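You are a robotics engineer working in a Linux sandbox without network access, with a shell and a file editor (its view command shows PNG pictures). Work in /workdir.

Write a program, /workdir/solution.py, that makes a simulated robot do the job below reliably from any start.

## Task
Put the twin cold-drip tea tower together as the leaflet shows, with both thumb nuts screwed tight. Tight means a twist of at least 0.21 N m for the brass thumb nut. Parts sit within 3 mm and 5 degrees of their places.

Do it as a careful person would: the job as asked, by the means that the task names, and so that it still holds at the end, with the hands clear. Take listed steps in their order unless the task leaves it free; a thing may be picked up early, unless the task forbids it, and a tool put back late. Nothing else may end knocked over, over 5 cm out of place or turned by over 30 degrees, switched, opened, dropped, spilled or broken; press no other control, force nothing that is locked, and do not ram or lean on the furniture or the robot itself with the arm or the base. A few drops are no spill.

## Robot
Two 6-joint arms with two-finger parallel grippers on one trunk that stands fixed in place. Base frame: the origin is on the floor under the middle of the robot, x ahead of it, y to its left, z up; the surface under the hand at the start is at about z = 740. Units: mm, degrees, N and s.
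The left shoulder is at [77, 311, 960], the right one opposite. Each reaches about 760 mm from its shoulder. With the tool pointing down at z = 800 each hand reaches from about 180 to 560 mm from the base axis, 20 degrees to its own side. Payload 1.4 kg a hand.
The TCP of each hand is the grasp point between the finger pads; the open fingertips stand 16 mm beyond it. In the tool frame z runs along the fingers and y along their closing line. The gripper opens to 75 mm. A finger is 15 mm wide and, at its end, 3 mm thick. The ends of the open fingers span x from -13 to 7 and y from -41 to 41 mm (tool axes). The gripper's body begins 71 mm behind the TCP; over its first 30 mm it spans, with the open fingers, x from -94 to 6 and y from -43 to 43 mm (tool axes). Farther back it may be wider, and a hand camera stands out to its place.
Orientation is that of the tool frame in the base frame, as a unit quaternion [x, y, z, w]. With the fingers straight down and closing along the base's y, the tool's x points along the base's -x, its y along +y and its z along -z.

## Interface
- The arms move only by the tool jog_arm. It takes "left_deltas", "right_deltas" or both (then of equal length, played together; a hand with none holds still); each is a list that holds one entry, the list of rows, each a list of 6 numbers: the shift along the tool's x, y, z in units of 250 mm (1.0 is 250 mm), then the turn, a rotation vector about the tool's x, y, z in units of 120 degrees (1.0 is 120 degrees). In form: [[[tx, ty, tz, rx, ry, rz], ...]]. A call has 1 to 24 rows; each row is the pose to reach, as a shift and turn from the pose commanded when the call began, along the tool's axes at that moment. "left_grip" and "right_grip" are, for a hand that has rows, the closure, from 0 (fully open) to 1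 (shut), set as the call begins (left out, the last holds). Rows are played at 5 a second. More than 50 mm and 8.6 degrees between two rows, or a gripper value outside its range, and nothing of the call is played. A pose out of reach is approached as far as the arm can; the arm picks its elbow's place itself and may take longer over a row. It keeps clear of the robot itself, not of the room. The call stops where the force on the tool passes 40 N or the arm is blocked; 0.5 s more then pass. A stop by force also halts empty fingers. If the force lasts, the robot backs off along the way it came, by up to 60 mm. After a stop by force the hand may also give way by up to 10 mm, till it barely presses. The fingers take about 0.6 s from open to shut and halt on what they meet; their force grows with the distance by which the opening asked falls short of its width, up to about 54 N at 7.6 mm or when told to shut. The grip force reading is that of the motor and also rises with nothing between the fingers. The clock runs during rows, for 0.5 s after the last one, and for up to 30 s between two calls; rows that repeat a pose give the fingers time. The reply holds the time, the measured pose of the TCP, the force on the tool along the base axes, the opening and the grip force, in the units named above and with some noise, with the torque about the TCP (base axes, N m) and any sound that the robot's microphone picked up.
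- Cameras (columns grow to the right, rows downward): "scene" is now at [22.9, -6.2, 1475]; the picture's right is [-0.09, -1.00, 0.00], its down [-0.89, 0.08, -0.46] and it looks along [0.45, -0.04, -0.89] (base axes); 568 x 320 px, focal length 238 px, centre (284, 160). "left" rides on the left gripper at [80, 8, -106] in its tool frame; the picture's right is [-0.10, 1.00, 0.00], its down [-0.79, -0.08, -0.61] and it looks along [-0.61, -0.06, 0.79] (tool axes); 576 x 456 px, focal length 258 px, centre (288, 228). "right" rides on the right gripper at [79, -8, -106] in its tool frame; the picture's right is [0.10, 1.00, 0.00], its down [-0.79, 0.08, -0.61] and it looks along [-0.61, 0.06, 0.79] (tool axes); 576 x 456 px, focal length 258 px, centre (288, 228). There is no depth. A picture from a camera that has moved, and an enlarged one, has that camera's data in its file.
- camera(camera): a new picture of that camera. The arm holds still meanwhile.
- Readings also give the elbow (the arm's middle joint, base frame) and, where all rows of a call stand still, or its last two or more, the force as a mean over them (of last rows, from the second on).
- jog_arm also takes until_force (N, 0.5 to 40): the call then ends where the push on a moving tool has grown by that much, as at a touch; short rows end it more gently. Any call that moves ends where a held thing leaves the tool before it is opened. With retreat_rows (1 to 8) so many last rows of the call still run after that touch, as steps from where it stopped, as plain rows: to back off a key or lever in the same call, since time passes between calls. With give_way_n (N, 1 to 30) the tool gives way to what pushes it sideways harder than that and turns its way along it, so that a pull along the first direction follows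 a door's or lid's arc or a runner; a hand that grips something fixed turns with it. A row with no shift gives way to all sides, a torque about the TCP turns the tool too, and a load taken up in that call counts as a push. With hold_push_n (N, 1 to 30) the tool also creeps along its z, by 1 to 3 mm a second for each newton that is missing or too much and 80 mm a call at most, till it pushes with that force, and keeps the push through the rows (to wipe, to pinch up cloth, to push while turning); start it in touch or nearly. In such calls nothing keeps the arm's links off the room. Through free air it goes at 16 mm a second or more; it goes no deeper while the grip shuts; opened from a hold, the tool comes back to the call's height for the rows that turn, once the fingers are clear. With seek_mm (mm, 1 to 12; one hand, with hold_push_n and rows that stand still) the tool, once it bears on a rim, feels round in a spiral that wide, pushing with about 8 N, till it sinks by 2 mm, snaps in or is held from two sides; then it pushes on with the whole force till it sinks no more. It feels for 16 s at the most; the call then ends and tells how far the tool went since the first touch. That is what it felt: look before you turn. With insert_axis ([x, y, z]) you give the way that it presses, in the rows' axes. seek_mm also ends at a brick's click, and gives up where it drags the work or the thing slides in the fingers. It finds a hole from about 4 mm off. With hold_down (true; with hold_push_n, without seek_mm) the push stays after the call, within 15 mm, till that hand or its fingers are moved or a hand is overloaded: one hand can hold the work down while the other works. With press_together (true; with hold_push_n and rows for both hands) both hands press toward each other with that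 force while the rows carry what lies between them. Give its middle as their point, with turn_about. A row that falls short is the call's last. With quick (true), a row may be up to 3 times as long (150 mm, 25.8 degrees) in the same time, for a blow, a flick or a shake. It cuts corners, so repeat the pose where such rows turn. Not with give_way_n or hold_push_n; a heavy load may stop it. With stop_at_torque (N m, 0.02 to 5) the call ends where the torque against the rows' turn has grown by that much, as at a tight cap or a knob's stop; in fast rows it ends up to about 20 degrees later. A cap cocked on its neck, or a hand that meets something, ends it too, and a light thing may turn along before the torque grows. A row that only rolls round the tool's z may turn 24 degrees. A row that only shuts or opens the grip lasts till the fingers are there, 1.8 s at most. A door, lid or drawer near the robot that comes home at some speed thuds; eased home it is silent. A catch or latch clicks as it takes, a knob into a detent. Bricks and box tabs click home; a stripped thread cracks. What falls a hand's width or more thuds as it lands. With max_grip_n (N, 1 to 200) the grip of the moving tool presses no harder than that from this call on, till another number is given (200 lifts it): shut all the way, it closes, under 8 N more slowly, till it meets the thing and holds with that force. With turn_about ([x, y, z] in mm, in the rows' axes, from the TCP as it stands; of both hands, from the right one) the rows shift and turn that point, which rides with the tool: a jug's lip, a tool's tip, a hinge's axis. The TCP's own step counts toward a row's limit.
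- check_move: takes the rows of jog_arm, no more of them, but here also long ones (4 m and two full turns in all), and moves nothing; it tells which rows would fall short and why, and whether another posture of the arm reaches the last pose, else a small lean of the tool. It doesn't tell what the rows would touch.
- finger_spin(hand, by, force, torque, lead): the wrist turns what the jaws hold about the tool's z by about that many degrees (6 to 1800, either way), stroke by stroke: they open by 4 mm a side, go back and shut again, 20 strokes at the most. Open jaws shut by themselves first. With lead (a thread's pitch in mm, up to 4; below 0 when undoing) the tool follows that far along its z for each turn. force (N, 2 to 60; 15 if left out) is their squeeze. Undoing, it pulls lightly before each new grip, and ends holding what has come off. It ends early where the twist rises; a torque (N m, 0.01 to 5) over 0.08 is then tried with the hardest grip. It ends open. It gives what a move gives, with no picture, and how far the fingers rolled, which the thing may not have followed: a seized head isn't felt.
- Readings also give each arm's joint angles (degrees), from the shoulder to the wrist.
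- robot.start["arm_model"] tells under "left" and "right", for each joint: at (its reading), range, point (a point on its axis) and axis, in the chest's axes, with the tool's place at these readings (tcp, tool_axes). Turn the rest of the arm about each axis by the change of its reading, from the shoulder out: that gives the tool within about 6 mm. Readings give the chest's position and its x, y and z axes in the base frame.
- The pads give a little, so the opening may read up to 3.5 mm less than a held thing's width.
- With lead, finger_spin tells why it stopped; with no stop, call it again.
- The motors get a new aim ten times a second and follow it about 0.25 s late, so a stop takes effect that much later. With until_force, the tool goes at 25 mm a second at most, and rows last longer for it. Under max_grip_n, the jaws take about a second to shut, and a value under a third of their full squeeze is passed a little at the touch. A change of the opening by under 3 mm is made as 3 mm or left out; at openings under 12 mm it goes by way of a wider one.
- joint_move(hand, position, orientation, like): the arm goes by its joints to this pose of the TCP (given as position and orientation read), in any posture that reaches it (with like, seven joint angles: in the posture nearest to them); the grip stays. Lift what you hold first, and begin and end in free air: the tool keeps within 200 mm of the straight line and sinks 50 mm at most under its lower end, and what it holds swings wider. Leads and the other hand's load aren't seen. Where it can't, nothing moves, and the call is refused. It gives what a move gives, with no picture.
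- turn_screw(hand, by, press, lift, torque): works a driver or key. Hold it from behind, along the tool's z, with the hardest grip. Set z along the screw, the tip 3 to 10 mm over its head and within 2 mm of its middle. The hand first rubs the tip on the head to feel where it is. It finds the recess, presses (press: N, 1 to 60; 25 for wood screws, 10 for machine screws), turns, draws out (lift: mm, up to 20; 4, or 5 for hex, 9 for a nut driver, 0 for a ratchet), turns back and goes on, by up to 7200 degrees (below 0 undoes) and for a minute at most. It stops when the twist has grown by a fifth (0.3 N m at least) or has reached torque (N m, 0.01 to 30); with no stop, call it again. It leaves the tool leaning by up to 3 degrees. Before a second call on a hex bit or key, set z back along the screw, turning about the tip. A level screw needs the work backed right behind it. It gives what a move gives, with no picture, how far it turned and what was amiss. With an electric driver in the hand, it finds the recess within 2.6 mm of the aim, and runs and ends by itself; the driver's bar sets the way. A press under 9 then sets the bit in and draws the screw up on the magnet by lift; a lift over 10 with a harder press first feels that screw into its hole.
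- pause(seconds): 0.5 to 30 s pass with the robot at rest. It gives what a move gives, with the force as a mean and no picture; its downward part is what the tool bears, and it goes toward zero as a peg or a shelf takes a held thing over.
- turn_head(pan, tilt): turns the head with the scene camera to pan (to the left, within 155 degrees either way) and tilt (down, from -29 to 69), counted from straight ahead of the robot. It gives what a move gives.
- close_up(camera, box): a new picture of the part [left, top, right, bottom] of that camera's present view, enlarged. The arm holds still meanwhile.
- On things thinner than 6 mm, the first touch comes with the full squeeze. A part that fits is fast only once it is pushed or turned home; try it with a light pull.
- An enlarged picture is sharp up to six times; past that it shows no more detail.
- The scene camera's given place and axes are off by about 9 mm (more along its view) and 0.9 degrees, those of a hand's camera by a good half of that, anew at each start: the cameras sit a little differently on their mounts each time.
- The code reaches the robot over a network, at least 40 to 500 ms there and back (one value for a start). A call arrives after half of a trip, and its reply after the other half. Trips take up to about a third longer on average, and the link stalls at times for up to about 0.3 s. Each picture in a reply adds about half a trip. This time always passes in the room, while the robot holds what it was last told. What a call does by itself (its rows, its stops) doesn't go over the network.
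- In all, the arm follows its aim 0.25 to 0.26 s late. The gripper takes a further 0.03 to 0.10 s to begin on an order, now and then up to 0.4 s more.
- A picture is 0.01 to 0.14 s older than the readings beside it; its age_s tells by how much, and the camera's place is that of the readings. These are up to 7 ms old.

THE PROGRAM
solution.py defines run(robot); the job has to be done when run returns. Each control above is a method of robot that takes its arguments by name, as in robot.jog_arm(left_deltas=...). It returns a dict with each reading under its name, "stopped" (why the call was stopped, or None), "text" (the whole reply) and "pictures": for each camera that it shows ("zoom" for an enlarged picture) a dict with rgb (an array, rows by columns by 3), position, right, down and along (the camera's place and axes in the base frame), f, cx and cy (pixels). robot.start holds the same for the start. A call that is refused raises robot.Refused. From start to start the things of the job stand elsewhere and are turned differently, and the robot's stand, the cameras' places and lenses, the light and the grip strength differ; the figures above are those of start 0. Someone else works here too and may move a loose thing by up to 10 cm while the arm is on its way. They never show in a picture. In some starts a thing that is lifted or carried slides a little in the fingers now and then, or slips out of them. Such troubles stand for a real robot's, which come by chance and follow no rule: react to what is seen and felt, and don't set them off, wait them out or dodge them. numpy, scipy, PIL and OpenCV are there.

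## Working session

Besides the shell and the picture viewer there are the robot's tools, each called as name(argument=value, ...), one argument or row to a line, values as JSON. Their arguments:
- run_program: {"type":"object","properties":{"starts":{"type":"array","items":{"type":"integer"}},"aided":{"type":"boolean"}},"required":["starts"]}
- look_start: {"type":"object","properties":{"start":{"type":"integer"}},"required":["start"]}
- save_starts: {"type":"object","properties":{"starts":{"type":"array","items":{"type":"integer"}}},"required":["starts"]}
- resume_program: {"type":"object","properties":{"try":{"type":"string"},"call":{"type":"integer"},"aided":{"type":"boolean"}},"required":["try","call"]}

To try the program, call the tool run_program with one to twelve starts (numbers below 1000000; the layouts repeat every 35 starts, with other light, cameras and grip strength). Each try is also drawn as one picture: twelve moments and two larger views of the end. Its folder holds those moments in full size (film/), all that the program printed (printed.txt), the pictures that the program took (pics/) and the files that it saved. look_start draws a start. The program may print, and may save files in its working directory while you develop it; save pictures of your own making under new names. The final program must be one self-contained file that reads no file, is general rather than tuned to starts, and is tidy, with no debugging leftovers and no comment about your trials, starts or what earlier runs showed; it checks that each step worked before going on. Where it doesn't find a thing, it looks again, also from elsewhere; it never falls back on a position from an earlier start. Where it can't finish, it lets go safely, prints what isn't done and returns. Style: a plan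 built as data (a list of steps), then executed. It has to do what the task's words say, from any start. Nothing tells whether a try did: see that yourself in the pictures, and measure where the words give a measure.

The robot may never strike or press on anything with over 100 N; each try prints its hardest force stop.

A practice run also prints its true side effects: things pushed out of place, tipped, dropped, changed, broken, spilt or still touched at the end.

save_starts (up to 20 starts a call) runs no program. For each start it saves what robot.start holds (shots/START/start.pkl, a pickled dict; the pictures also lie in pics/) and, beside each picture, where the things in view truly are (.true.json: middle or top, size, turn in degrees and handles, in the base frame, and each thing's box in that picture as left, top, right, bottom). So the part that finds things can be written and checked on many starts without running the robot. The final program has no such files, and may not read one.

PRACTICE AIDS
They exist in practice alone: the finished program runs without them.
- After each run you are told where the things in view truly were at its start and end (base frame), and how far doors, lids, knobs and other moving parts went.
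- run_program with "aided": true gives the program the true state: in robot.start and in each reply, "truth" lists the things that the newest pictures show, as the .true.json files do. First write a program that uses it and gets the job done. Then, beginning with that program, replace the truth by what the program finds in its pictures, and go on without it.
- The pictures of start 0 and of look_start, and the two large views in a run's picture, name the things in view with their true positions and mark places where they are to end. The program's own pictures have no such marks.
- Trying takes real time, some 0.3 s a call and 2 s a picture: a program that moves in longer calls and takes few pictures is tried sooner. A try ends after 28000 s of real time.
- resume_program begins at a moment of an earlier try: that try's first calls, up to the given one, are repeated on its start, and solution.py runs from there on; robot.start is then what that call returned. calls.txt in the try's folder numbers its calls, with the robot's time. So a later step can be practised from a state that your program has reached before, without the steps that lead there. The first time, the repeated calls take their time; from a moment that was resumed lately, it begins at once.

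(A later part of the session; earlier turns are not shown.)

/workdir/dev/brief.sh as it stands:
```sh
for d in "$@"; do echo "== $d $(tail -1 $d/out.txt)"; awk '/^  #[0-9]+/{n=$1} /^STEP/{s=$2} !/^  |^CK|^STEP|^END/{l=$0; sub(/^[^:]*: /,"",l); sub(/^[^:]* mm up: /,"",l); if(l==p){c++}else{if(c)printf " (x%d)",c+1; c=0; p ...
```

run_program(
  starts=[283,284,285,291,298,300,301,304,305,306,310,314],
  aided=true,
)

```text
start 283: the program ran to its end; ended at 2266 s after 974 calls; force stops 0; side effects: none; picture: runs/037_start283/film.png
truly, at the start (base frame, mm): slate tower base middle [247.0, -32.0, 872.0], turned -78.0 degrees; walnut shelf middle [223.0, 289.0, 758.0], turned -79.0 degrees; walnut shelf middle [311.0, 306.0, 758.0], turned -79.0 degrees; bamboo spacer middle [424.0, 252.0, 798.0], turned -84.0 degrees; bamboo spacer middle [436.0, 133.0, 798.0], turned -84.0 degrees; glass flask middle [295.0, -236.0, 779.0], turned 100.0 degrees; amber leaf chamber middle [398.0, -605.0, 763.0], turned 0.0 degrees; steel filter middle [191.0, -216.0, 774.0], turned -122.0 degrees; blue water tank middle [481.0, -61.0, 786.0], turned -66.0 degrees; walnut lid middle [181.0, -424.0, 749.0], turned 169.0 degrees; drip needle middle [495.0, 139.0, 790.0], turned -84.0 degrees; bamboo spacer middle [430.0, 193.0, 798.0], turned -84.0 degrees; bamboo spacer middle [442.0, 73.0, 798.0], turned -84.0 degrees; glass flask middle [594.0, -482.0, 779.0], turned -105.0 degrees; amber leaf chamber middle [499.0, -400.0, 776.0], turned -95.0 degrees; steel filter middle [282.0, -472.0, 774.0], turned -101.0 degrees
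truly, at the end (base frame, mm): slate tower base middle [247.0, -32.0, 872.0], turned -78.0 degrees; walnut shelf middle [247.0, -32.0, 980.0], turned -78.0 degrees; walnut shelf middle [247.0, -32.0, 868.0], turned -78.0 degrees; bamboo spacer middle [270.0, -141.0, 812.0], turned -167.0 degrees; bamboo spacer middle [270.0, -142.0, 924.0], turned -154.0 degrees; glass flask middle [256.0, -76.0, 796.0], turned 112.0 degrees; amber leaf chamber middle [238.0, 12.0, 890.0], turned -107.0 degrees; steel filter middle [239.0, 13.0, 913.0], turned 82.0 degrees; blue water tank middle [255.0, -76.0, 1012.0], turned -83.0 degrees; walnut lid middle [238.0, 11.0, 1060.0], turned -150.0 degrees; drip needle middle [238.0, 11.0, 1040.0], turned -152.0 degrees; bamboo spacer middle [224.0, 78.0, 924.0], turned -122.0 degrees; bamboo spacer middle [224.0, 78.0, 812.0], turned -33.0 degrees; glass flask middle [239.0, 12.0, 796.0], turned 26.0 degrees; amber leaf chamber middle [255.0, -76.0, 890.0], turned -79.0 degrees; steel filter middle [254.0, -76.0, 913.0], turned 45.0 degrees

start 284: the program ran to its end; ended at 2628 s after 1116 calls; force stops 0; side effects: none; picture: runs/037_start284/film.png
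truly, at the start (base frame, mm): slate tower base middle [460.0, 27.0, 872.0], turned 75.0 degrees; walnut shelf middle [200.0, 314.0, 758.0], turned -84.0 degrees; walnut shelf middle [337.0, 415.0, 752.0], turned 85.0 degrees; bamboo spacer middle [438.0, 415.0, 798.0], turned -84.0 degrees; bamboo spacer middle [451.0, 296.0, 798.0], turned -84.0 degrees; glass flask middle [302.0, 83.0, 779.0], turned -74.0 degrees; amber leaf chamber middle [213.0, -219.0, 776.0], turned -74.0 degrees; steel filter middle [230.0, -323.0, 774.0], turned -66.0 degrees; blue water tank middle [323.0, -350.0, 786.0], turned -118.0 degrees; drip needle middle [511.0, 302.0, 790.0], turned -84.0 degrees; bamboo spacer middle [444.0, 355.0, 798.0], turned -84.0 degrees; bamboo spacer middle [458.0, 236.0, 798.0], turned -84.0 degrees; glass flask middle [207.0, -46.0, 779.0], turned 163.0 degrees; amber leaf chamber middle [606.0, -370.0, 776.0], turned 124.0 degrees; steel filter middle [328.0, -180.0, 774.0], turned -148.0 degrees; blue water tank middle [314.0, -45.0, 786.0], turned -35.0 degrees
truly, at the end (base frame, mm): slate tower base middle [460.0, 27.0, 872.0], turned 75.0 degrees; walnut shelf middle [460.0, 28.0, 980.0], turned -105.0 degrees; walnut shelf middle [460.0, 27.0, 868.0], turned 75.0 degrees; bamboo spacer middle [430.0, -81.0, 924.0], turned -164.0 degrees; bamboo spacer middle [430.0, -81.0, 812.0], turned -150.0 degrees; glass flask middle [470.0, 71.0, 796.0], turned 16.0 degrees; amber leaf chamber middle [448.0, -16.0, 890.0], turned 31.0 degrees; steel filter middle [449.0, -17.0, 913.0], turned -21.0 degrees; blue water tank middle [449.0, -17.0, 1012.0], turned -14.0 degrees; walnut lid middle [472.0, 71.0, 1060.0], turned -48.0 degrees; drip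 needle middle [473.0, 71.0, 1040.0], turned -74.0 degrees; bamboo spacer middle [488.0, 135.0, 924.0], turned -134.0 degrees; bamboo spacer middle [488.0, 135.0, 812.0], turned -104.0 degrees; glass flask middle [446.0, -16.0, 796.0], turned -166.0 degrees; amber leaf chamber middle [471.0, 70.0, 890.0], turned -146.0 degrees; steel filter middle [471.0, 70.0, 913.0], turned -88.0 degrees

start 285: the program ran to its end; ended at 2544 s after 1127 calls; force stops 0; side effects: none; picture: runs/037_start285/film.png
truly, at the start (base frame, mm): slate tower base middle [390.0, 27.0, 872.0], turned -88.0 degrees; walnut shelf middle [290.0, 317.0, 758.0], turned -78.0 degrees; walnut shelf middle [378.0, 335.0, 758.0], turned -78.0 degrees; bamboo spacer middle [496.0, 324.0, 798.0], turned -88.0 degrees; bamboo spacer middle [500.0, 204.0, 798.0], turned -88.0 degrees; glass flask middle [266.0, -221.0, 779.0], turned 156.0 degrees; amber leaf chamber middle [363.0, -407.0, 763.0], turned 75.0 degrees; steel filter middle [353.0, -177.0, 774.0], turned 174.0 degrees; blue water tank middle [589.0, -166.0, 768.0], turned 94.0 degrees; walnut lid middle [334.0, -458.0, 749.0], turned -92.0 degrees; drip needle middle [560.0, 206.0, 790.0], turned -88.0 degrees; bamboo spacer middle [498.0, 264.0, 798.0], turned -88.0 degrees; bamboo spacer middle [502.0, 144.0, 798.0], turned -88.0 degrees; glass flask middle [546.0, -5.0, 779.0], turned -157.0 degrees; amber leaf chamber middle [362.0, -246.0, 776.0], turned 4.0 degrees; steel filter middle [281.0, -44.0, 774.0], turned -102.0 degrees
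truly, at the end (base frame, mm): slate tower base middle [390.0, 27.0, 872.0], turned -88.0 degrees; walnut shelf middle [390.0, 27.0, 980.0], turned -88.0 degrees; walnut shelf middle [389.0, 27.0, 868.0], turned -88.0 degrees; bamboo spacer middle [394.0, -85.0, 924.0], turned -147.0 degrees; bamboo spacer middle [386.0, 139.0, 812.0], turned -103.0 degrees; glass flask middle [391.0, -17.0, 796.0], turned 174.0 degrees; amber leaf chamber middle [387.0, 73.0, 890.0], turned -44.0 degrees; steel filter middle [387.0, 73.0, 913.0], turned 147.0 degrees; blue water tank middle [387.0, 72.0, 1012.0], turned 118.0 degrees; walnut lid middle [391.0, -18.0, 1060.0], turned 36.0 degrees; drip needle middle [391.0, -18.0, 1040.0], turned -89.0 degrees; bamboo spacer middle [394.0, -85.0, 812.0], turned -148.0 degrees; bamboo spacer middle [386.0, 139.0, 924.0], turned -73.0 degrees; glass flask middle [387.0, 71.0, 796.0], turned 175.0 degrees; amber leaf chamber middle [390.0, -18.0, 890.0], turned 58.0 degrees; steel filter middle [391.0, -18.0, 913.0], turned -70.0 degrees

start 291: the program ran to its end; ended at 957 s after 507 calls; force stops 0; side effects: none; picture: runs/037_start291/film.png
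truly, at the start (base frame, mm): slate tower base middle [472.0, -17.0, 872.0], turned 93.0 degrees; walnut shelf middle [336.0, 320.0, 758.0], turned -94.0 degrees; walnut shelf middle [425.0, 314.0, 758.0], turned -94.0 degrees; bamboo spacer middle [510.0, 358.0, 798.0], turned -92.0 degrees; bamboo spacer middle [505.0, 238.0, 798.0], turned -92.0 degrees; glass flask middle [595.0, -150.0, 779.0], turned 27.0 degrees; amber leaf chamber middle [451.0, -410.0, 776.0], turned 167.0 degrees; steel filter middle [359.0, -369.0, 774.0], turned -171.0 degrees; blue water tank middle [617.0, 42.0, 786.0], turned -75.0 degrees; walnut lid middle [337.0, -469.0, 749.0], turned -88.0 degrees; drip needle middle [565.0, 236.0, 790.0], turned -92.0 degrees; bamboo spacer middle [508.0, 298.0, 798.0], turned -92.0 degrees; bamboo spacer middle [503.0, 178.0, 798.0], turned -92.0 degrees; glass flask middle [469.0, -304.0, 779.0], turned 23.0 degrees; amber leaf chamber middle [653.0, -497.0, 776.0], turned -156.0 degrees; steel filter middle [310.0, -233.0, 774.0], turned -118.0 degrees
truly, at the end (base frame, mm): slate tower base middle [472.0, -17.0, 872.0], turned 93.0 degrees; walnut shelf middle [601.0, 470.0, 746.0], turned -165.0 degrees; walnut shelf middle [375.0, -176.0, 746.0], turned -75.0 degrees; bamboo spacer middle [510.0, 358.0, 798.0], turned -92.0 degrees; bamboo spacer middle [467.0, 95.0, 812.0], turned -117.0 degrees; glass flask middle [469.0, 27.0, 796.0], turned 46.0 degrees; amber leaf chamber middle [451.0, -410.0, 776.0], turned 167.0 degrees; steel filter middle [359.0, -369.0, 774.0], turned -171.0 degrees; blue water tank middle [329.0, 104.0, 786.0], turned -29.0 degrees; walnut lid middle [337.0, -469.0, 749.0], turned -88.0 degrees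; drip needle middle [565.0, 236.0, 790.0], turned -92.0 degrees; bamboo spacer middle [508.0, 298.0, 798.0], turned -92.0 degrees; bamboo spacer middle [477.0, -128.0, 812.0], turned -131.0 degrees; glass flask middle [475.0, -63.0, 796.0], turned 71.0 degrees; amber leaf chamber middle [653.0, -497.0, 776.0], turned -156.0 degrees; steel filter middle [310.0, -233.0, 774.0], turned -118.0 degrees

start 298: the program ran to its end; ended at 2198 s after 1007 calls; force stops 0; side effects: none; picture: runs/037_start298/film.png
truly, at the start (base frame, mm): slate tower base middle [421.0, 3.0, 872.0], turned -159.0 degrees; walnut shelf middle [240.0, 266.0, 758.0], turned -95.0 degrees; walnut shelf middle [329.0, 258.0, 758.0], turned -95.0 degrees; bamboo spacer middle [486.0, 373.0, 798.0], turned -104.0 degrees; bamboo spacer middle [457.0, 256.0, 798.0], turned -104.0 degrees; glass flask middle [344.0, -501.0, 779.0], turned 100.0 degrees; amber leaf chamber middle [229.0, -160.0, 776.0], turned 92.0 degrees; steel filter middle [555.0, -182.0, 774.0], turned -167.0 degrees; blue water tank middle [392.0, -222.0, 786.0], turned -13.0 degrees; walnut lid middle [236.0, -331.0, 749.0], turned -133.0 degrees; bamboo spacer middle [471.0, 314.0, 798.0], turned -104.0 degrees; bamboo spacer middle [442.0, 198.0, 798.0], turned -104.0 degrees; glass flask middle [345.0, -320.0, 779.0], turned 124.0 degrees; amber leaf chamber middle [423.0, -581.0, 776.0], turned -168.0 degrees; steel filter middle [236.0, -233.0, 774.0], turned 29.0 degrees; blue water tank middle [557.0, -320.0, 786.0], turned -180.0 degrees
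truly, at the end (base frame, mm): slate tower base middle [421.0, 4.0, 872.0], turned -159.0 degrees; walnut shelf middle [422.0, 4.0, 980.0], turned -159.0 degrees; walnut shelf middle [422.0, 3.0, 868.0], turned -159.0 degrees; bamboo spacer middle [317.0, -36.0, 924.0], turned -173.0 degrees; bamboo spacer middle [316.0, -37.0, 812.0], turned -174.0 degrees; glass flask middle [379.0, -13.0, 796.0], turned 106.0 degrees; amber leaf chamber middle [379.0, -13.0, 890.0], turned 95.0 degrees; steel filter middle [379.0, -13.0, 913.0], turned -116.0 degrees; blue water tank middle [379.0, -12.0, 1012.0], turned 53.0 degrees; walnut lid middle [380.0, -12.0, 1060.0], turned -173.0 degrees; drip needle middle [463.0, 19.0, 1040.0], turned -98.0 degrees; bamboo spacer middle [526.0, 43.0, 812.0], turned -144.0 degrees; glass flask middle [463.0, 18.0, 796.0], turned 143.0 degrees; amber leaf chamber middle [463.0, 19.0, 890.0], turned -42.0 degrees; blue water tank middle [463.0, 19.0, 1012.0], turned -159.0 degrees; walnut lid middle [463.0, 19.0, 1060.0], turned -165.0 degrees

start 300: the program ran to its end; ended at 2076 s after 1021 calls; force stops 0; side effects: none; picture: runs/037_start300/film.png
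truly, at the start (base frame, mm): slate tower base middle [490.0, -31.0, 872.0], turned -17.0 degrees; walnut shelf middle [309.0, 215.0, 758.0], turned -89.0 degrees; walnut shelf middle [399.0, 217.0, 758.0], turned -89.0 degrees; bamboo spacer middle [519.0, 311.0, 798.0], turned -97.0 degrees; bamboo spacer middle [506.0, 192.0, 798.0], turned -97.0 degrees; glass flask middle [530.0, -183.0, 779.0], turned -152.0 degrees; amber leaf chamber middle [598.0, -625.0, 776.0], turned -179.0 degrees; steel filter middle [318.0, -393.0, 774.0], turned -90.0 degrees; blue water tank middle [430.0, -621.0, 786.0], turned 108.0 degrees; walnut lid middle [331.0, -554.0, 749.0], turned 71.0 degrees; drip needle middle [565.0, 185.0, 790.0], turned -97.0 degrees; bamboo spacer middle [512.0, 252.0, 798.0], turned -97.0 degrees; bamboo spacer middle [499.0, 132.0, 798.0], turned -97.0 degrees; glass flask middle [367.0, -260.0, 779.0], turned 51.0 degrees; amber leaf chamber middle [602.0, -508.0, 767.0], turned -17.0 degrees; steel filter middle [616.0, -232.0, 774.0], turned 43.0 degrees
truly, at the end (base frame, mm): slate tower base middle [490.0, -32.0, 872.0], turned -18.0 degrees; walnut shelf middle [491.0, -32.0, 868.0], turned -17.0 degrees; walnut shelf middle [490.0, -32.0, 980.0], turned -18.0 degrees; bamboo spacer middle [597.0, -66.0, 924.0], turned -108.0 degrees; bamboo spacer middle [383.0, 3.0, 812.0], turned -137.0 degrees; glass flask middle [531.0, -45.0, 796.0], turned -124.0 degrees; amber leaf chamber middle [533.0, -46.0, 890.0], turned -91.0 degrees; blue water tank middle [447.0, -18.0, 1012.0], turned -120.0 degrees; walnut lid middle [447.0, -18.0, 1060.0], turned -149.0 degrees; drip needle middle [534.0, -47.0, 1040.0], turned -107.0 degrees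; bamboo spacer middle [383.0, 2.0, 924.0], turned -153.0 degrees; bamboo spacer middle [596.0, -66.0, 812.0], turned -78.0 degrees; glass flask middle [446.0, -19.0, 796.0], turned 94.0 degrees; amber leaf chamber middle [449.0, -19.0, 890.0], turned 75.0 degrees; blue water tank middle [532.0, -46.0, 1012.0], turned -145.0 degrees; walnut lid middle [533.0, -47.0, 1060.0], turned 70.0 degrees

start 301: the program ran to its end; ended at 2533 s after 1056 calls; force stops 0; side effects: none; picture: runs/037_start301/film.png
truly, at the start (base frame, mm): slate tower base middle [343.0, -34.0, 872.0], turned -89.0 degrees; walnut shelf middle [268.0, 272.0, 758.0], turned -92.0 degrees; walnut shelf middle [545.0, 404.0, 746.0], turned 84.0 degrees; bamboo spacer middle [363.0, 390.0, 798.0], turned -89.0 degrees; bamboo spacer middle [366.0, 270.0, 798.0], turned -89.0 degrees; glass flask middle [213.0, 59.0, 779.0], turned -59.0 degrees; amber leaf chamber middle [471.0, -148.0, 776.0], turned 132.0 degrees; steel filter middle [319.0, -413.0, 774.0], turned 175.0 degrees; blue water tank middle [469.0, -40.0, 786.0], turned 152.0 degrees; walnut lid middle [245.0, -309.0, 749.0], turned -57.0 degrees; drip needle middle [426.0, 271.0, 790.0], turned -89.0 degrees; bamboo spacer middle [365.0, 330.0, 798.0], turned -89.0 degrees; bamboo spacer middle [367.0, 210.0, 798.0], turned -89.0 degrees; glass flask middle [413.0, -558.0, 779.0], turned 19.0 degrees; amber leaf chamber middle [232.0, -451.0, 776.0], turned -175.0 degrees; steel filter middle [193.0, -87.0, 774.0], turned -109.0 degrees
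truly, at the end (base frame, mm): slate tower base middle [343.0, -34.0, 872.0], turned -89.0 degrees; walnut shelf middle [343.0, -34.0, 868.0], turned -89.0 degrees; walnut shelf middle [343.0, -35.0, 980.0], turned -89.0 degrees; bamboo spacer middle [341.0, 78.0, 924.0], turned -134.0 degrees; bamboo spacer middle [341.0, 78.0, 812.0], turned -148.0 degrees; glass flask middle [341.0, 11.0, 796.0], turned -178.0 degrees; amber leaf chamber middle [344.0, -78.0, 890.0], turned 133.0 degrees; steel filter middle [344.0, -79.0, 913.0], turned -80.0 degrees; blue water tank middle [342.0, 11.0, 1012.0], turned -177.0 degrees; walnut lid middle [344.0, -78.0, 1060.0], turned -10.0 degrees; drip needle middle [342.0, 11.0, 1040.0], turned -73.0 degrees; bamboo spacer middle [345.0, -146.0, 924.0], turned -148.0 degrees; bamboo spacer middle [345.0, -145.0, 812.0], turned -164.0 degrees; glass flask middle [346.0, -79.0, 796.0], turned 19.0 degrees; amber leaf chamber middle [341.0, 11.0, 890.0], turned -23.0 degrees; steel filter middle [340.0, 10.0, 913.0], turned -48.0 degrees

start 304: the program ran to its end; ended at 2197 s after 963 calls; force stops 0; side effects: none; picture: runs/037_start304/film.png
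truly, at the start (base frame, mm): slate tower base middle [427.0, -39.0, 872.0], turned -80.0 degrees; walnut shelf middle [239.0, 268.0, 758.0], turned -77.0 degrees; walnut shelf middle [326.0, 289.0, 758.0], turned -77.0 degrees; bamboo spacer middle [435.0, 379.0, 798.0], turned -80.0 degrees; bamboo spacer middle [455.0, 261.0, 798.0], turned -80.0 degrees; glass flask middle [248.0, 52.0, 779.0], turned -46.0 degrees; amber leaf chamber middle [221.0, -187.0, 776.0], turned -119.0 degrees; steel filter middle [320.0, -436.0, 774.0], turned 144.0 degrees; blue water tank middle [572.0, -243.0, 771.0], turned -50.0 degrees; walnut lid middle [297.0, -535.0, 749.0], turned -135.0 degrees; bamboo spacer middle [445.0, 320.0, 798.0], turned -80.0 degrees; bamboo spacer middle [465.0, 201.0, 798.0], turned -80.0 degrees; glass flask middle [217.0, -415.0, 779.0], turned 17.0 degrees; amber leaf chamber middle [542.0, -558.0, 776.0], turned 106.0 degrees; steel filter middle [264.0, -301.0, 774.0], turned 167.0 degrees; blue water tank middle [574.0, -344.0, 786.0], turned 173.0 degrees
truly, at the end (base frame, mm): slate tower base middle [427.0, -39.0, 872.0], turned -80.0 degrees; walnut shelf middle [427.0, -38.0, 980.0], turned -80.0 degrees; walnut shelf middle [427.0, -39.0, 868.0], turned -80.0 degrees; bamboo spacer middle [408.0, 71.0, 924.0], turned -155.0 degrees; bamboo spacer middle [407.0, 72.0, 812.0], turned -124.0 degrees; glass flask middle [434.0, -84.0, 796.0], turned -6.0 degrees; amber leaf chamber middle [434.0, -83.0, 890.0], turned -34.0 degrees; steel filter middle [433.0, -82.0, 913.0], turned -117.0 degrees; blue water tank middle [418.0, 5.0, 1012.0], turned -17.0 degrees; walnut lid middle [435.0, -84.0, 1060.0], turned -22.0 degrees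; drip needle middle [435.0, -84.0, 1040.0], turned -155.0 degrees; bamboo spacer middle [446.0, -149.0, 924.0], turned -170.0 degrees; bamboo spacer middle [446.0, -149.0, 812.0], turned -139.0 degrees; glass flask middle [418.0, 6.0, 796.0], turned -34.0 degrees; amber leaf chamber middle [418.0, 6.0, 890.0], turned -138.0 degrees; steel filter middle [418.0, 5.0, 913.0], turned -94.0 degrees

start 305: the program ran to its end; ended at 2190 s after 1030 calls; force stops 0; side effects: none; picture: runs/037_start305/film.png
truly, at the start (base frame, mm): slate tower base middle [425.0, -28.0, 872.0], turned -162.0 degrees; walnut shelf middle [276.0, 238.0, 758.0], turned -73.0 degrees; walnut shelf middle [362.0, 265.0, 758.0], turned -73.0 degrees; bamboo spacer middle [473.0, 305.0, 798.0], turned -85.0 degrees; bamboo spacer middle [482.0, 185.0, 798.0], turned -85.0 degrees; glass flask middle [446.0, -178.0, 779.0], turned 152.0 degrees; amber leaf chamber middle [572.0, -557.0, 776.0], turned 126.0 degrees; steel filter middle [331.0, -312.0, 774.0], turned -106.0 degrees; blue water tank middle [646.0, -296.0, 786.0], turned 58.0 degrees; walnut lid middle [246.0, -457.0, 749.0], turned -20.0 degrees; drip needle middle [542.0, 190.0, 790.0], turned -85.0 degrees; bamboo spacer middle [477.0, 245.0, 798.0], turned -85.0 degrees; bamboo spacer middle [487.0, 125.0, 798.0], turned -85.0 degrees; glass flask middle [375.0, -431.0, 779.0], turned 57.0 degrees; amber leaf chamber middle [566.0, -304.0, 776.0], turned -81.0 degrees; steel filter middle [259.0, -365.0, 774.0], turned 49.0 degrees
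truly, at the end (base frame, mm): slate tower base middle [425.0, -28.0, 872.0], turned -162.0 degrees; walnut shelf middle [426.0, -27.0, 980.0], turned -162.0 degrees; walnut shelf middle [426.0, -28.0, 868.0], turned -162.0 degrees; bamboo spacer middle [319.0, -63.0, 924.0], turned -176.0 degrees; bamboo spacer middle [319.0, -63.0, 812.0], turned -146.0 degrees; glass flask middle [467.0, -13.0, 796.0], turned -144.0 degrees; amber leaf chamber middle [382.0, -42.0, 890.0], turned -145.0 degrees; blue water tank middle [383.0, -42.0, 1012.0], turned -148.0 degrees; walnut lid middle [467.0, -14.0, 1060.0], turned 106.0 degrees; drip needle middle [468.0, -14.0, 1040.0], turned -146.0 degrees; bamboo spacer middle [532.0, 7.0, 924.0], turned -131.0 degrees; bamboo spacer middle [532.0, 7.0, 812.0], turned -116.0 degrees; glass flask middle [382.0, -43.0, 796.0], turned 61.0 degrees; amber leaf chamber middle [469.0, -13.0, 890.0], turned -18.0 degrees; blue water tank middle [468.0, -14.0, 1012.0], turned -56.0 degrees; walnut lid middle [383.0, -42.0, 1060.0], turned 152.0 degrees

start 306: the program ran to its end; ended at 2205 s after 1030 calls; force stops 0; side effects: none; picture: runs/037_start306/film.png
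truly, at the start (base frame, mm): slate tower base middle [462.0, -19.0, 872.0], turned -80.0 degrees; walnut shelf middle [224.0, 203.0, 758.0], turned -86.0 degrees; walnut shelf middle [314.0, 209.0, 758.0], turned -86.0 degrees; bamboo spacer middle [453.0, 356.0, 798.0], turned -84.0 degrees; bamboo spacer middle [467.0, 237.0, 798.0], turned -84.0 degrees; glass flask middle [221.0, -217.0, 779.0], turned -165.0 degrees; amber leaf chamber middle [230.0, -307.0, 776.0], turned -79.0 degrees; steel filter middle [282.0, -4.0, 774.0], turned -105.0 degrees; blue water tank middle [567.0, -228.0, 776.0], turned 122.0 degrees; walnut lid middle [304.0, -509.0, 749.0], turned -120.0 degrees; drip needle middle [526.0, 243.0, 790.0], turned -84.0 degrees; bamboo spacer middle [460.0, 296.0, 798.0], turned -84.0 degrees; bamboo spacer middle [474.0, 177.0, 798.0], turned -84.0 degrees; glass flask middle [222.0, -399.0, 779.0], turned 20.0 degrees; amber leaf chamber middle [564.0, -397.0, 776.0], turned -88.0 degrees; steel filter middle [558.0, -542.0, 774.0], turned -5.0 degrees
truly, at the end (base frame, mm): slate tower base middle [462.0, -19.0, 872.0], turned -80.0 degrees; walnut shelf middle [462.0, -19.0, 980.0], turned -80.0 degrees; walnut shelf middle [462.0, -18.0, 868.0], turned 100.0 degrees; bamboo spacer middle [442.0, 92.0, 924.0], turned -125.0 degrees; bamboo spacer middle [442.0, 92.0, 812.0], turned -110.0 degrees; glass flask middle [469.0, -63.0, 796.0], turned -69.0 degrees; amber leaf chamber middle [469.0, -63.0, 890.0], turned 7.0 degrees; steel filter middle [468.0, -63.0, 913.0], turned -170.0 degrees; blue water tank middle [453.0, 25.0, 1012.0], turned 142.0 degrees; walnut lid middle [468.0, -63.0, 1060.0], turned -4.0 degrees; drip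 needle middle [469.0, -64.0, 1040.0], turned -140.0 degrees; bamboo spacer middle [481.0, -129.0, 924.0], turned -155.0 degrees; bamboo spacer middle [481.0, -129.0, 812.0], turned -140.0 degrees; glass flask middle [454.0, 25.0, 796.0], turned 59.0 degrees; amber leaf chamber middle [453.0, 25.0, 890.0], turned 12.0 degrees; steel filter middle [452.0, 25.0, 913.0], turned 110.0 degrees

start 310: the program ran to its end; ended at 2060 s after 952 calls; force stops 0; side effects: none; picture: runs/037_start310/film.png
truly, at the start (base frame, mm): slate tower base middle [399.0, -40.0, 872.0], turned -90.0 degrees; walnut shelf middle [230.0, 317.0, 758.0], turned -101.0 degrees; walnut shelf middle [333.0, 267.0, 758.0], turned -98.0 degrees; bamboo spacer middle [452.0, 391.0, 798.0], turned -91.0 degrees; bamboo spacer middle [451.0, 271.0, 798.0], turned -91.0 degrees; glass flask middle [237.0, -148.0, 779.0], turned 58.0 degrees; amber leaf chamber middle [563.0, -476.0, 776.0], turned -105.0 degrees; steel filter middle [284.0, -5.0, 774.0], turned -39.0 degrees; blue water tank middle [522.0, 74.0, 786.0], turned -120.0 degrees; walnut lid middle [351.0, -354.0, 749.0], turned 46.0 degrees; drip needle middle [511.0, 270.0, 790.0], turned -91.0 degrees; bamboo spacer middle [452.0, 331.0, 798.0], turned -91.0 degrees; bamboo spacer middle [450.0, 211.0, 798.0], turned -91.0 degrees; glass flask middle [256.0, -254.0, 779.0], turned -55.0 degrees; amber leaf chamber middle [334.0, -441.0, 776.0], turned -21.0 degrees; steel filter middle [358.0, -259.0, 774.0], turned 122.0 degrees
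truly, at the end (base frame, mm): slate tower base middle [399.0, -40.0, 872.0], turned -90.0 degrees; walnut shelf middle [399.0, -41.0, 980.0], turned 90.0 degrees; walnut shelf middle [399.0, -40.0, 868.0], turned -90.0 degrees; bamboo spacer middle [399.0, 72.0, 924.0], turned -134.0 degrees; bamboo spacer middle [398.0, 72.0, 812.0], turned -134.0 degrees; glass flask middle [398.0, 5.0, 796.0], turned -32.0 degrees; amber leaf chamber middle [398.0, 4.0, 890.0], turned 15.0 degrees; steel filter middle [398.0, -84.0, 913.0], turned -85.0 degrees; blue water tank middle [399.0, 3.0, 1012.0], turned -105.0 degrees; walnut lid middle [399.0, -84.0, 1060.0], turned 136.0 degrees; drip needle middle [399.0, -84.0, 1040.0], turned -165.0 degrees; bamboo spacer middle [399.0, -152.0, 924.0], turned -165.0 degrees; bamboo spacer middle [400.0, -152.0, 812.0], turned -164.0 degrees; glass flask middle [399.0, -84.0, 796.0], turned -10.0 degrees; amber leaf chamber middle [398.0, -86.0, 890.0], turned -21.0 degrees; steel filter middle [398.0, 4.0, 913.0], turned 122.0 degrees

start 314: the program ran to its end; ended at 2508 s after 970 calls; force stops 0; side effects: none; picture: runs/037_start314/film.png
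truly, at the start (base frame, mm): slate tower base middle [346.0, 34.0, 872.0], turned 177.0 degrees; walnut shelf middle [264.0, 306.0, 758.0], turned 88.0 degrees; walnut shelf middle [342.0, 268.0, 758.0], turned -91.0 degrees; bamboo spacer middle [437.0, 393.0, 798.0], turned -77.0 degrees; bamboo spacer middle [463.0, 276.0, 798.0], turned -77.0 degrees; glass flask middle [543.0, -99.0, 779.0], turned -55.0 degrees; amber leaf chamber middle [544.0, -257.0, 776.0], turned -146.0 degrees; steel filter middle [244.0, -100.0, 774.0], turned -60.0 degrees; blue water tank middle [323.0, -138.0, 786.0], turned 59.0 degrees; walnut lid middle [419.0, -594.0, 749.0], turned -90.0 degrees; drip needle middle [522.0, 289.0, 790.0], turned -77.0 degrees; bamboo spacer middle [450.0, 335.0, 798.0], turned -77.0 degrees; bamboo spacer middle [476.0, 217.0, 798.0], turned -77.0 degrees; glass flask middle [351.0, -277.0, 779.0], turned 71.0 degrees; amber leaf chamber middle [371.0, -490.0, 776.0], turned 51.0 degrees; steel filter middle [276.0, -408.0, 774.0], turned 57.0 degrees
truly, at the end (base frame, mm): slate tower base middle [346.0, 34.0, 872.0], turned 177.0 degrees; walnut shelf middle [346.0, 34.0, 868.0], turned -2.0 degrees; walnut shelf middle [345.0, 33.0, 980.0], turned 177.0 degrees; bamboo spacer middle [234.0, 38.0, 924.0], turned -168.0 degrees; bamboo spacer middle [457.0, 28.0, 812.0], turned -123.0 degrees; glass flask middle [389.0, 31.0, 796.0], turned -28.0 degrees; amber leaf chamber middle [390.0, 32.0, 890.0], turned -74.0 degrees; blue water tank middle [389.0, 30.0, 1012.0], turned 23.0 degrees; walnut lid middle [301.0, 35.0, 1060.0], turned 43.0 degrees; drip needle middle [302.0, 34.0, 1040.0], turned -150.0 degrees; bamboo spacer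 middle [457.0, 28.0, 924.0], turned -152.0 degrees; bamboo spacer middle [234.0, 39.0, 812.0], turned -138.0 degrees; glass flask middle [300.0, 36.0, 796.0], turned 83.0 degrees; blue water tank middle [300.0, 36.0, 1012.0], turned 110.0 degrees; walnut lid middle [389.0, 32.0, 1060.0], turned -74.0 degrees; drip needle middle [389.0, 32.0, 1040.0], turned -137.0 degrees
```

```bash
cd /workdir; bash dev/brief.sh runs/037_*; python3 dev/final.py runs/037_*
```

```text
== runs/037_start283 END [#974 t2266 real3259 cpu296 257MB]
  s23 #972 FINISHED
== runs/037_start284 END [#1116 t2627 real3807 cpu434 601MB]
  s22 #1020 the needle is not seated
  s23 #1113 FINISHED
== runs/037_start285 END [#1127 t2544 real3464 cpu393 249MB]
  s7 #290 stopped in row 7 (left hand): the held thing left the tool; the commanded pose is now the measured one
  s8 #345 something keeps the hand from the chamber
  s8 #365 the fingers missed the lid
  s8 #382 the chamber has moved
  s23 #1125 FINISHED
== runs/037_start291 END [#507 t956 real1157 cpu120 254MB]
  s6 #272 a move is out of the left arm's reach
  s6 #325 something keeps the hand from the shelf (x11)
  s6 #504 GAVE UP
== runs/037_start298 END [#1007 t2198 real3323 cpu291 261MB]
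  s21 #849 the lid has moved
  s23 #1005 FINISHED
== runs/037_start300 END [#1021 t2076 real3233 cpu299 262MB]
  s21 #887 the lid has moved
  s23 #1018 FINISHED
== runs/037_start301 END [#1056 t2533 real3372 cpu328 249MB]
  s10 #394 the right arm fell short
  s10 #394 no free way for the right arm
  s10 #412 the right arm fell short (x2)
  s10 #453 no free way for the right arm
  s23 #1053 FINISHED
== runs/037_start304 END [#963 t2196 real3190 cpu309 278MB]
  s23 #960 FINISHED
== runs/037_start305 END [#1030 t2190 real3361 cpu307 275MB]
  s18 #768 stopped in row 4 (right hand): the held thing left the tool; the commanded pose is now the measured one
  s19 #814 the tank has moved
  s23 #1027 FINISHED
== runs/037_start306 END [#1030 t2205 real3357 cpu355 614MB]
  s13 #530 the left arm fell short
  s23 #1028 FINISHED
== runs/037_start310 END [#952 t2060 real2918 cpu295 281MB]
  s23 #950 FINISHED
== runs/037_start314 END [#970 t2507 real3486 cpu319 255MB]
  s20 #808 the lid is not seated
  s23 #968 FINISHED
037_start283 base moved 0 | sp 0.6/0 0.5/0 0.5/0 0.5/0 | fl 0.4/0 1.4/0 | sh 0.0/0 0.0/0 | ch 1.4/0 0.4/0 | fi 2.4/0 1.7/0 | nu - - | ta 1.4/0 - | li - 1.1/0 | ne - 1.1/0
037_start284 base moved 0 | sp 1.0/0 1.0/0 1.0/0 1.0/0 | fl 1.7/0 2.4/0 | sh 0.0/0 1.4/0 | ch 0.8/0 0.6/0 | fi 0.8/0 0.8/0 | nu - - | ta - 0.8/1/t2 | li 0.6/0 - | ne 1.5/0 -
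037_start285 base moved 0 | sp 0.1/0 0.1/0 0.1/0 0.1/0 | fl 1.1/0 1.7/0 | sh 1.0/0 0.0/0 | ch 1.6/0 1.8/0 | fi 0.6/0 1.8/0 | nu - - | ta - 1.4/0 | li 0.6/0 - | ne 0.6/0 -
037_start291 base moved 0 | sp 1.2/0 0.9/0 1.2/12 - | fl 1.2/0 1.1/0 | sh - - | ch - - | fi - - | nu - - | ta - - | li - - | ne - -
037_start298 base moved 1 | sp 1.2/0 1.0/0 1.2/0 0.6/0 | fl 2.1/0 0.9/0 | sh 1.4/0 1.0/0 | ch 1.1/0 0.9/0 | fi 1.5/0 0.9/0 | nu - - | ta 1.1/0 0.1/0 | li - 1.0/0 | ne 1.1/0 -
037_start300 base moved 1 | sp 0.8/0 0.6/0 0.8/0 0.8/0 | fl 2.0/0 1.5/0 | sh 1.0/0 0.0/0 | ch 0.2/0 2.0/0 | fi 2.1/0 1.4/0 | nu - - | ta 0.8/0 0.2/0 | li - 0.2/0 | ne 1.6/0 -
037_start301 base moved 0 | sp 1.0/0 0.0/0 0.0/0 0.0/0 | fl 2.2/0 1.2/0 | sh 0.0/0 1.0/0 | ch 1.0/0 1.2/0 | fi 0.2/0 2.4/0 | nu - - | ta - 0.2/0 | li 1.0/0 - | ne - 0.8/1
037_start304 base moved 0 | sp 0.5/0 0.9/0 0.5/0 0.5/0 | fl 1.1/0 1.4/0 | sh 0.0/0 1.0/0 | ch 0.9/0 1.4/0 | fi 2.2/0 1.2/0 | nu - - | ta 0.9/0 1.2/0 | li 0.7/0 - | ne 0.7/0 -
037_start305 base moved 0 | sp 0.6/0 0.6/0 0.6/0 0.6/0 | fl 1.4/0 1.1/0 | sh 1.0/0 1.4/0 | ch 1.6/0 0.2/0 | fi 1.1/0 1.2/0 | nu - - | ta - 0.8/0 | li 0.2/0 - | ne 0.2/0 -
037_start306 base moved 0 | sp 0.5/0 0.9/0 0.5/0 0.9/0 | fl 0.9/0 0.4/0 | sh 1.0/0 0.0/0 | ch 0.9/0 1.2/0 | fi 1.8/0 2.2/0 | nu - - | ta - 1.2/0 | li 1.8/0 - | ne 1.1/0 -
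037_start310 base moved 0 | sp 1.0/0 1.0/0 0.0/0 0.0/0 | fl 1.0/0 1.0/0 | sh 0.0/0 1.0/0 | ch 1.4/0 1.4/0 | fi 1.4/0 1.4/0 | nu - - | ta - 2.0/0 | li 1.0/0 - | ne 1.0/0 -
037_start314 base moved 0 | sp 0.9/0 0.9/0 0.9/0 1.9/0 | fl 2.0/0 1.1/0 | sh 0.0/0 1.4/0 | ch 1.0/0 1.7/0 | fi 2.0/0 1.1/0 | nu - - | ta 2.5/0 - | li - 1.4/1 | ne - 2.5/0
```

```bash
cd /workdir && ls && wc -l src/* && awk '/^STEP 6/,0' runs/037_start291/out.txt | grep -v "locate\|flipped\|head \|doubt" | cut -c1-220 | head -120
```

```text
build.py
dev
k0.py
old
pics
runs
shots
solution.py
src
start0
t.py
tr.py
   108 src/10_geometry.py
   224 src/20_shapes.py
   269 src/30_fitting.py
   117 src/40_arm.py
   409 src/50_rig.py
   245 src/60_survey.py
   225 src/65_calibration.py
   293 src/70_grasps.py
   475 src/80_skills.py
   137 src/90_plan.py
  2502 total
STEP 6 fit part: shelf at 0 mm along, 122 mm up
  #256 grasp left -15.98 0.91 [420.44 315.33 749.6] [14 56 6] 48.00 [-60.54 0 18.01] [468.19 -15.81 862]
  #262 confirm sh:0.95/177 | sh:0.89/105
  #262 confirmed [-0.79 1.68 2.92 0.06 0.42 -0.25]
  #265 at grasp [1.65 -0.75 0.87 -0.1 -0.01 -0.08]
  #266 shut [1.42 -0.81 1.19 -0.22 -0.03 0.06] 55.30
  #268 tower 2 0.88 456 [-0.06 -0.13 0 0 0 -0.39]
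  #272 sight sh:0.90/149 TW:0.86/190 | sh:0.83/180 TW:0.00/0
fit part: shelf at 0 mm along, 122 mm up: a move is out of the left arm's reach
  #275 sight sh:0.91/144 TW:0.88/198 | sh:0.77/179 TW:0.00/0
  #284 put down [-0.65 -0.37 0.13 -0.13 0.11 0.03]
  #298 tower 2 0.87 473 [0.18 -0.01 0 0 0 -0.42]
  #298 grasp left 16.39 7.38 [329.7 320.95 750.88] [14 56 6] 24.00 [-2.44 0 19.48] [595 475 740]
  #301 confirm sh:0.86/167 | sh:0.94/164
  #301 confirmed [0.13 0.33 2.22 -0.07 0.05 -0.1]
  #305 at grasp [0.19 -1.1 -0.33 0.12 0.1 -0.16]
  #306 shut [0.64 -0.13 0.29 -0.02 0.09 -0.04] 55.30
  #315 put down [1.26 -0.1 2.75 0.29 -0.14 0.29]
  #318 grasp left -5.77 5.60 [596.24 475.22 740] [14 56 6] 56.00 [-125.97 0 17.36] [468.27 -16.02 862]
  #321 confirm sh:0.97/146 | sh:0.94/239
  #321 confirmed [-2.25 -2.15 0.7 -0.02 0.14 -0.04]
  #325 at grasp [-7.06 -1.22 -6.41 -0.04 0.19 0.08]
fit part: shelf at 0 mm along, 122 mm up: something keeps the hand from the shelf
  #336 tower 2 0.87 473 [0.19 -0.02 0 0 0 -0.42]
  #336 grasp left -2.40 6.99 [594.62 472.56 740.7] [14 56 6] 56.00 [-125.97 0 17.36] [468.27 -16.02 862]
  #339 confirm sh:0.97/148 | sh:0.94/244
  #339 confirmed [-0.14 -0.11 -0.22 0.1 0.02 -0.02]
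  #342 at grasp [-9.33 0.08 -5.75 -0.18 -0.1 0.07]
fit part: shelf at 0 mm along, 122 mm up: something keeps the hand from the shelf
  #353 tower 2 0.87 473 [0.2 -0.01 0 0 0 -0.42]
  #353 grasp left -0.09 6.87 [594.51 472.42 740.49] [14 56 6] 56.00 [-125.97 0 17.36] [468.27 -16.02 862]
  #356 confirm sh:0.97/140 | sh:0.94/244
  #356 confirmed [-0.08 0.05 -0.07 -0.02 -0.02 0.02]
  #360 at grasp [-8.29 -0.12 -6.45 0.02 -0.06 -0.03]
fit part: shelf at 0 mm along, 122 mm up: something keeps the hand from the shelf
  #371 tower 2 0.87 473 [0.19 0 0 0 0 -0.43]
  #371 grasp left -1.24 6.69 [594.42 472.45 740.42] [14 56 6] 56.00 [-125.97 0 17.36] [468.27 -16.02 862]
  #374 confirm sh:0.97/147 | sh:0.94/244
  #374 confirmed [0.07 0.09 -0.02 -0.02 -0 -0.01]
  #378 at grasp [-8.65 0.01 -5.63 -0.04 0.08 0.16]
fit part: shelf at 0 mm along, 122 mm up: something keeps the hand from the shelf
  #389 tower 2 0.87 473 [0.2 -0.01 0 0 0 -0.43]
  #389 grasp left -3.62 6.68 [594.46 472.56 740.4] [14 56 6] 56.00 [-125.97 0 17.36] [468.27 -16.02 862]
  #392 confirm sh:0.97/148 | sh:0.94/244
  #392 confirmed [-0.19 -0.15 0.16 -0.02 0 -0]
  #396 at grasp [-7.52 1.79 -5.92 -0.09 0.1 -0.17]
fit part: shelf at 0 mm along, 122 mm up: something keeps the hand from the shelf
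  #407 tower 2 0.87 473 [0.19 -0.01 0 0 0 -0.42]
  #407 grasp left 0.88 6.86 [594.32 472.36 740.56] [14 56 6] 56.00 [-125.97 0 17.36] [468.27 -16.02 862]
  #410 confirm sh:0.97/140 | sh:0.94/244
  #410 confirmed [0.07 -0.48 0.08 0.06 0.01 -0.02]
  #414 at grasp [-8.7 0.73 -6.09 -0.02 -0.04 0.1]
fit part: shelf at 0 mm along, 122 mm up: something keeps the hand from the shelf
  #425 tower 2 0.87 473 [0.21 -0.02 0 0 0 -0.44]
  #425 grasp left -1.17 6.96 [594.51 471.92 740.65] [14 56 6] 56.00 [-125.97 0 17.36] [468.27 -16.02 862]
  #428 confirm sh:0.97/146 | sh:0.94/244
  #428 confirmed [-0.01 0.38 -0.08 -0.04 0 0.03]
  #432 at grasp [-8.28 -0.48 -5.47 0.08 0.05 0.37]
fit part: shelf at 0 mm along, 122 mm up: something keeps the hand from the shelf
  #443 tower 2 0.87 473 [0.2 -0 0 0 0 -0.41]
  #443 grasp left -3.52 6.92 [594.4 472.28 740.56] [14 56 6] 56.00 [-125.97 0 17.36] [468.27 -16.02 862]
  #446 confirm sh:0.97/146 | sh:0.94/239
  #446 confirmed [0.07 0.07 -0.09 0 -0.01 -0.02]
  #450 at grasp [-9.61 -0.25 -5.56 -0.19 -0.19 0.09]
fit part: shelf at 0 mm along, 122 mm up: something keeps the hand from the shelf
  #461 tower 2 0.87 473 [0.19 -0.01 0 0 0 -0.42]
  #461 grasp left 5.55 6.80 [594.45 472.37 740.47] [14 56 6] 56.00 [-125.97 0 17.36] [468.27 -16.02 862]
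  #464 confirm sh:0.97/140 | sh:0.94/244
  #464 confirmed [-0.02 -0.62 -0.05 0.04 -0.01 -0.01]
  #468 at grasp [-7.52 -0.1 -5.77 -0.31 0.34 -0.08]
fit part: shelf at 0 mm along, 122 mm up: something keeps the hand from the shelf
  #479 tower 2 0.87 473 [0.19 -0.01 0 0 0 -0.42]
  #479 grasp left -1.42 6.69 [594.59 471.77 740.42] [14 56 6] 56.00 [-125.97 0 17.36] [468.27 -16.02 862]
  #482 confirm sh:0.97/138 | sh:0.93/244
  #482 confirmed [0.03 0.06 0.1 -0.07 -0 -0.01]
  #486 at grasp [-8.75 0.52 -5.45 -0.03 0.1 0.01]
fit part: shelf at 0 mm along, 122 mm up: something keeps the hand from the shelf
  #497 tower 2 0.87 473 [0.21 -0.02 0 0 0 -0.45]
  #497 grasp left 7.96 6.78 [594.61 471.83 740.52] [14 56 6] 56.00 [-125.97 0 17.36] [468.27 -16.02 862]
  #500 confirm sh:0.97/141 | sh:0.94/244
  #500 confirmed [-0.09 0.57 -0.01 0.02 -0 0.03]
  #504 at grasp [-8.81 1.9 -5.67 -0.32 -0.16 -0.2]
fit part: shelf at 0 mm along, 122 mm up: something keeps the hand from the shelf
GAVE UP
END [#507 t956 real1157 cpu120 254MB]
```

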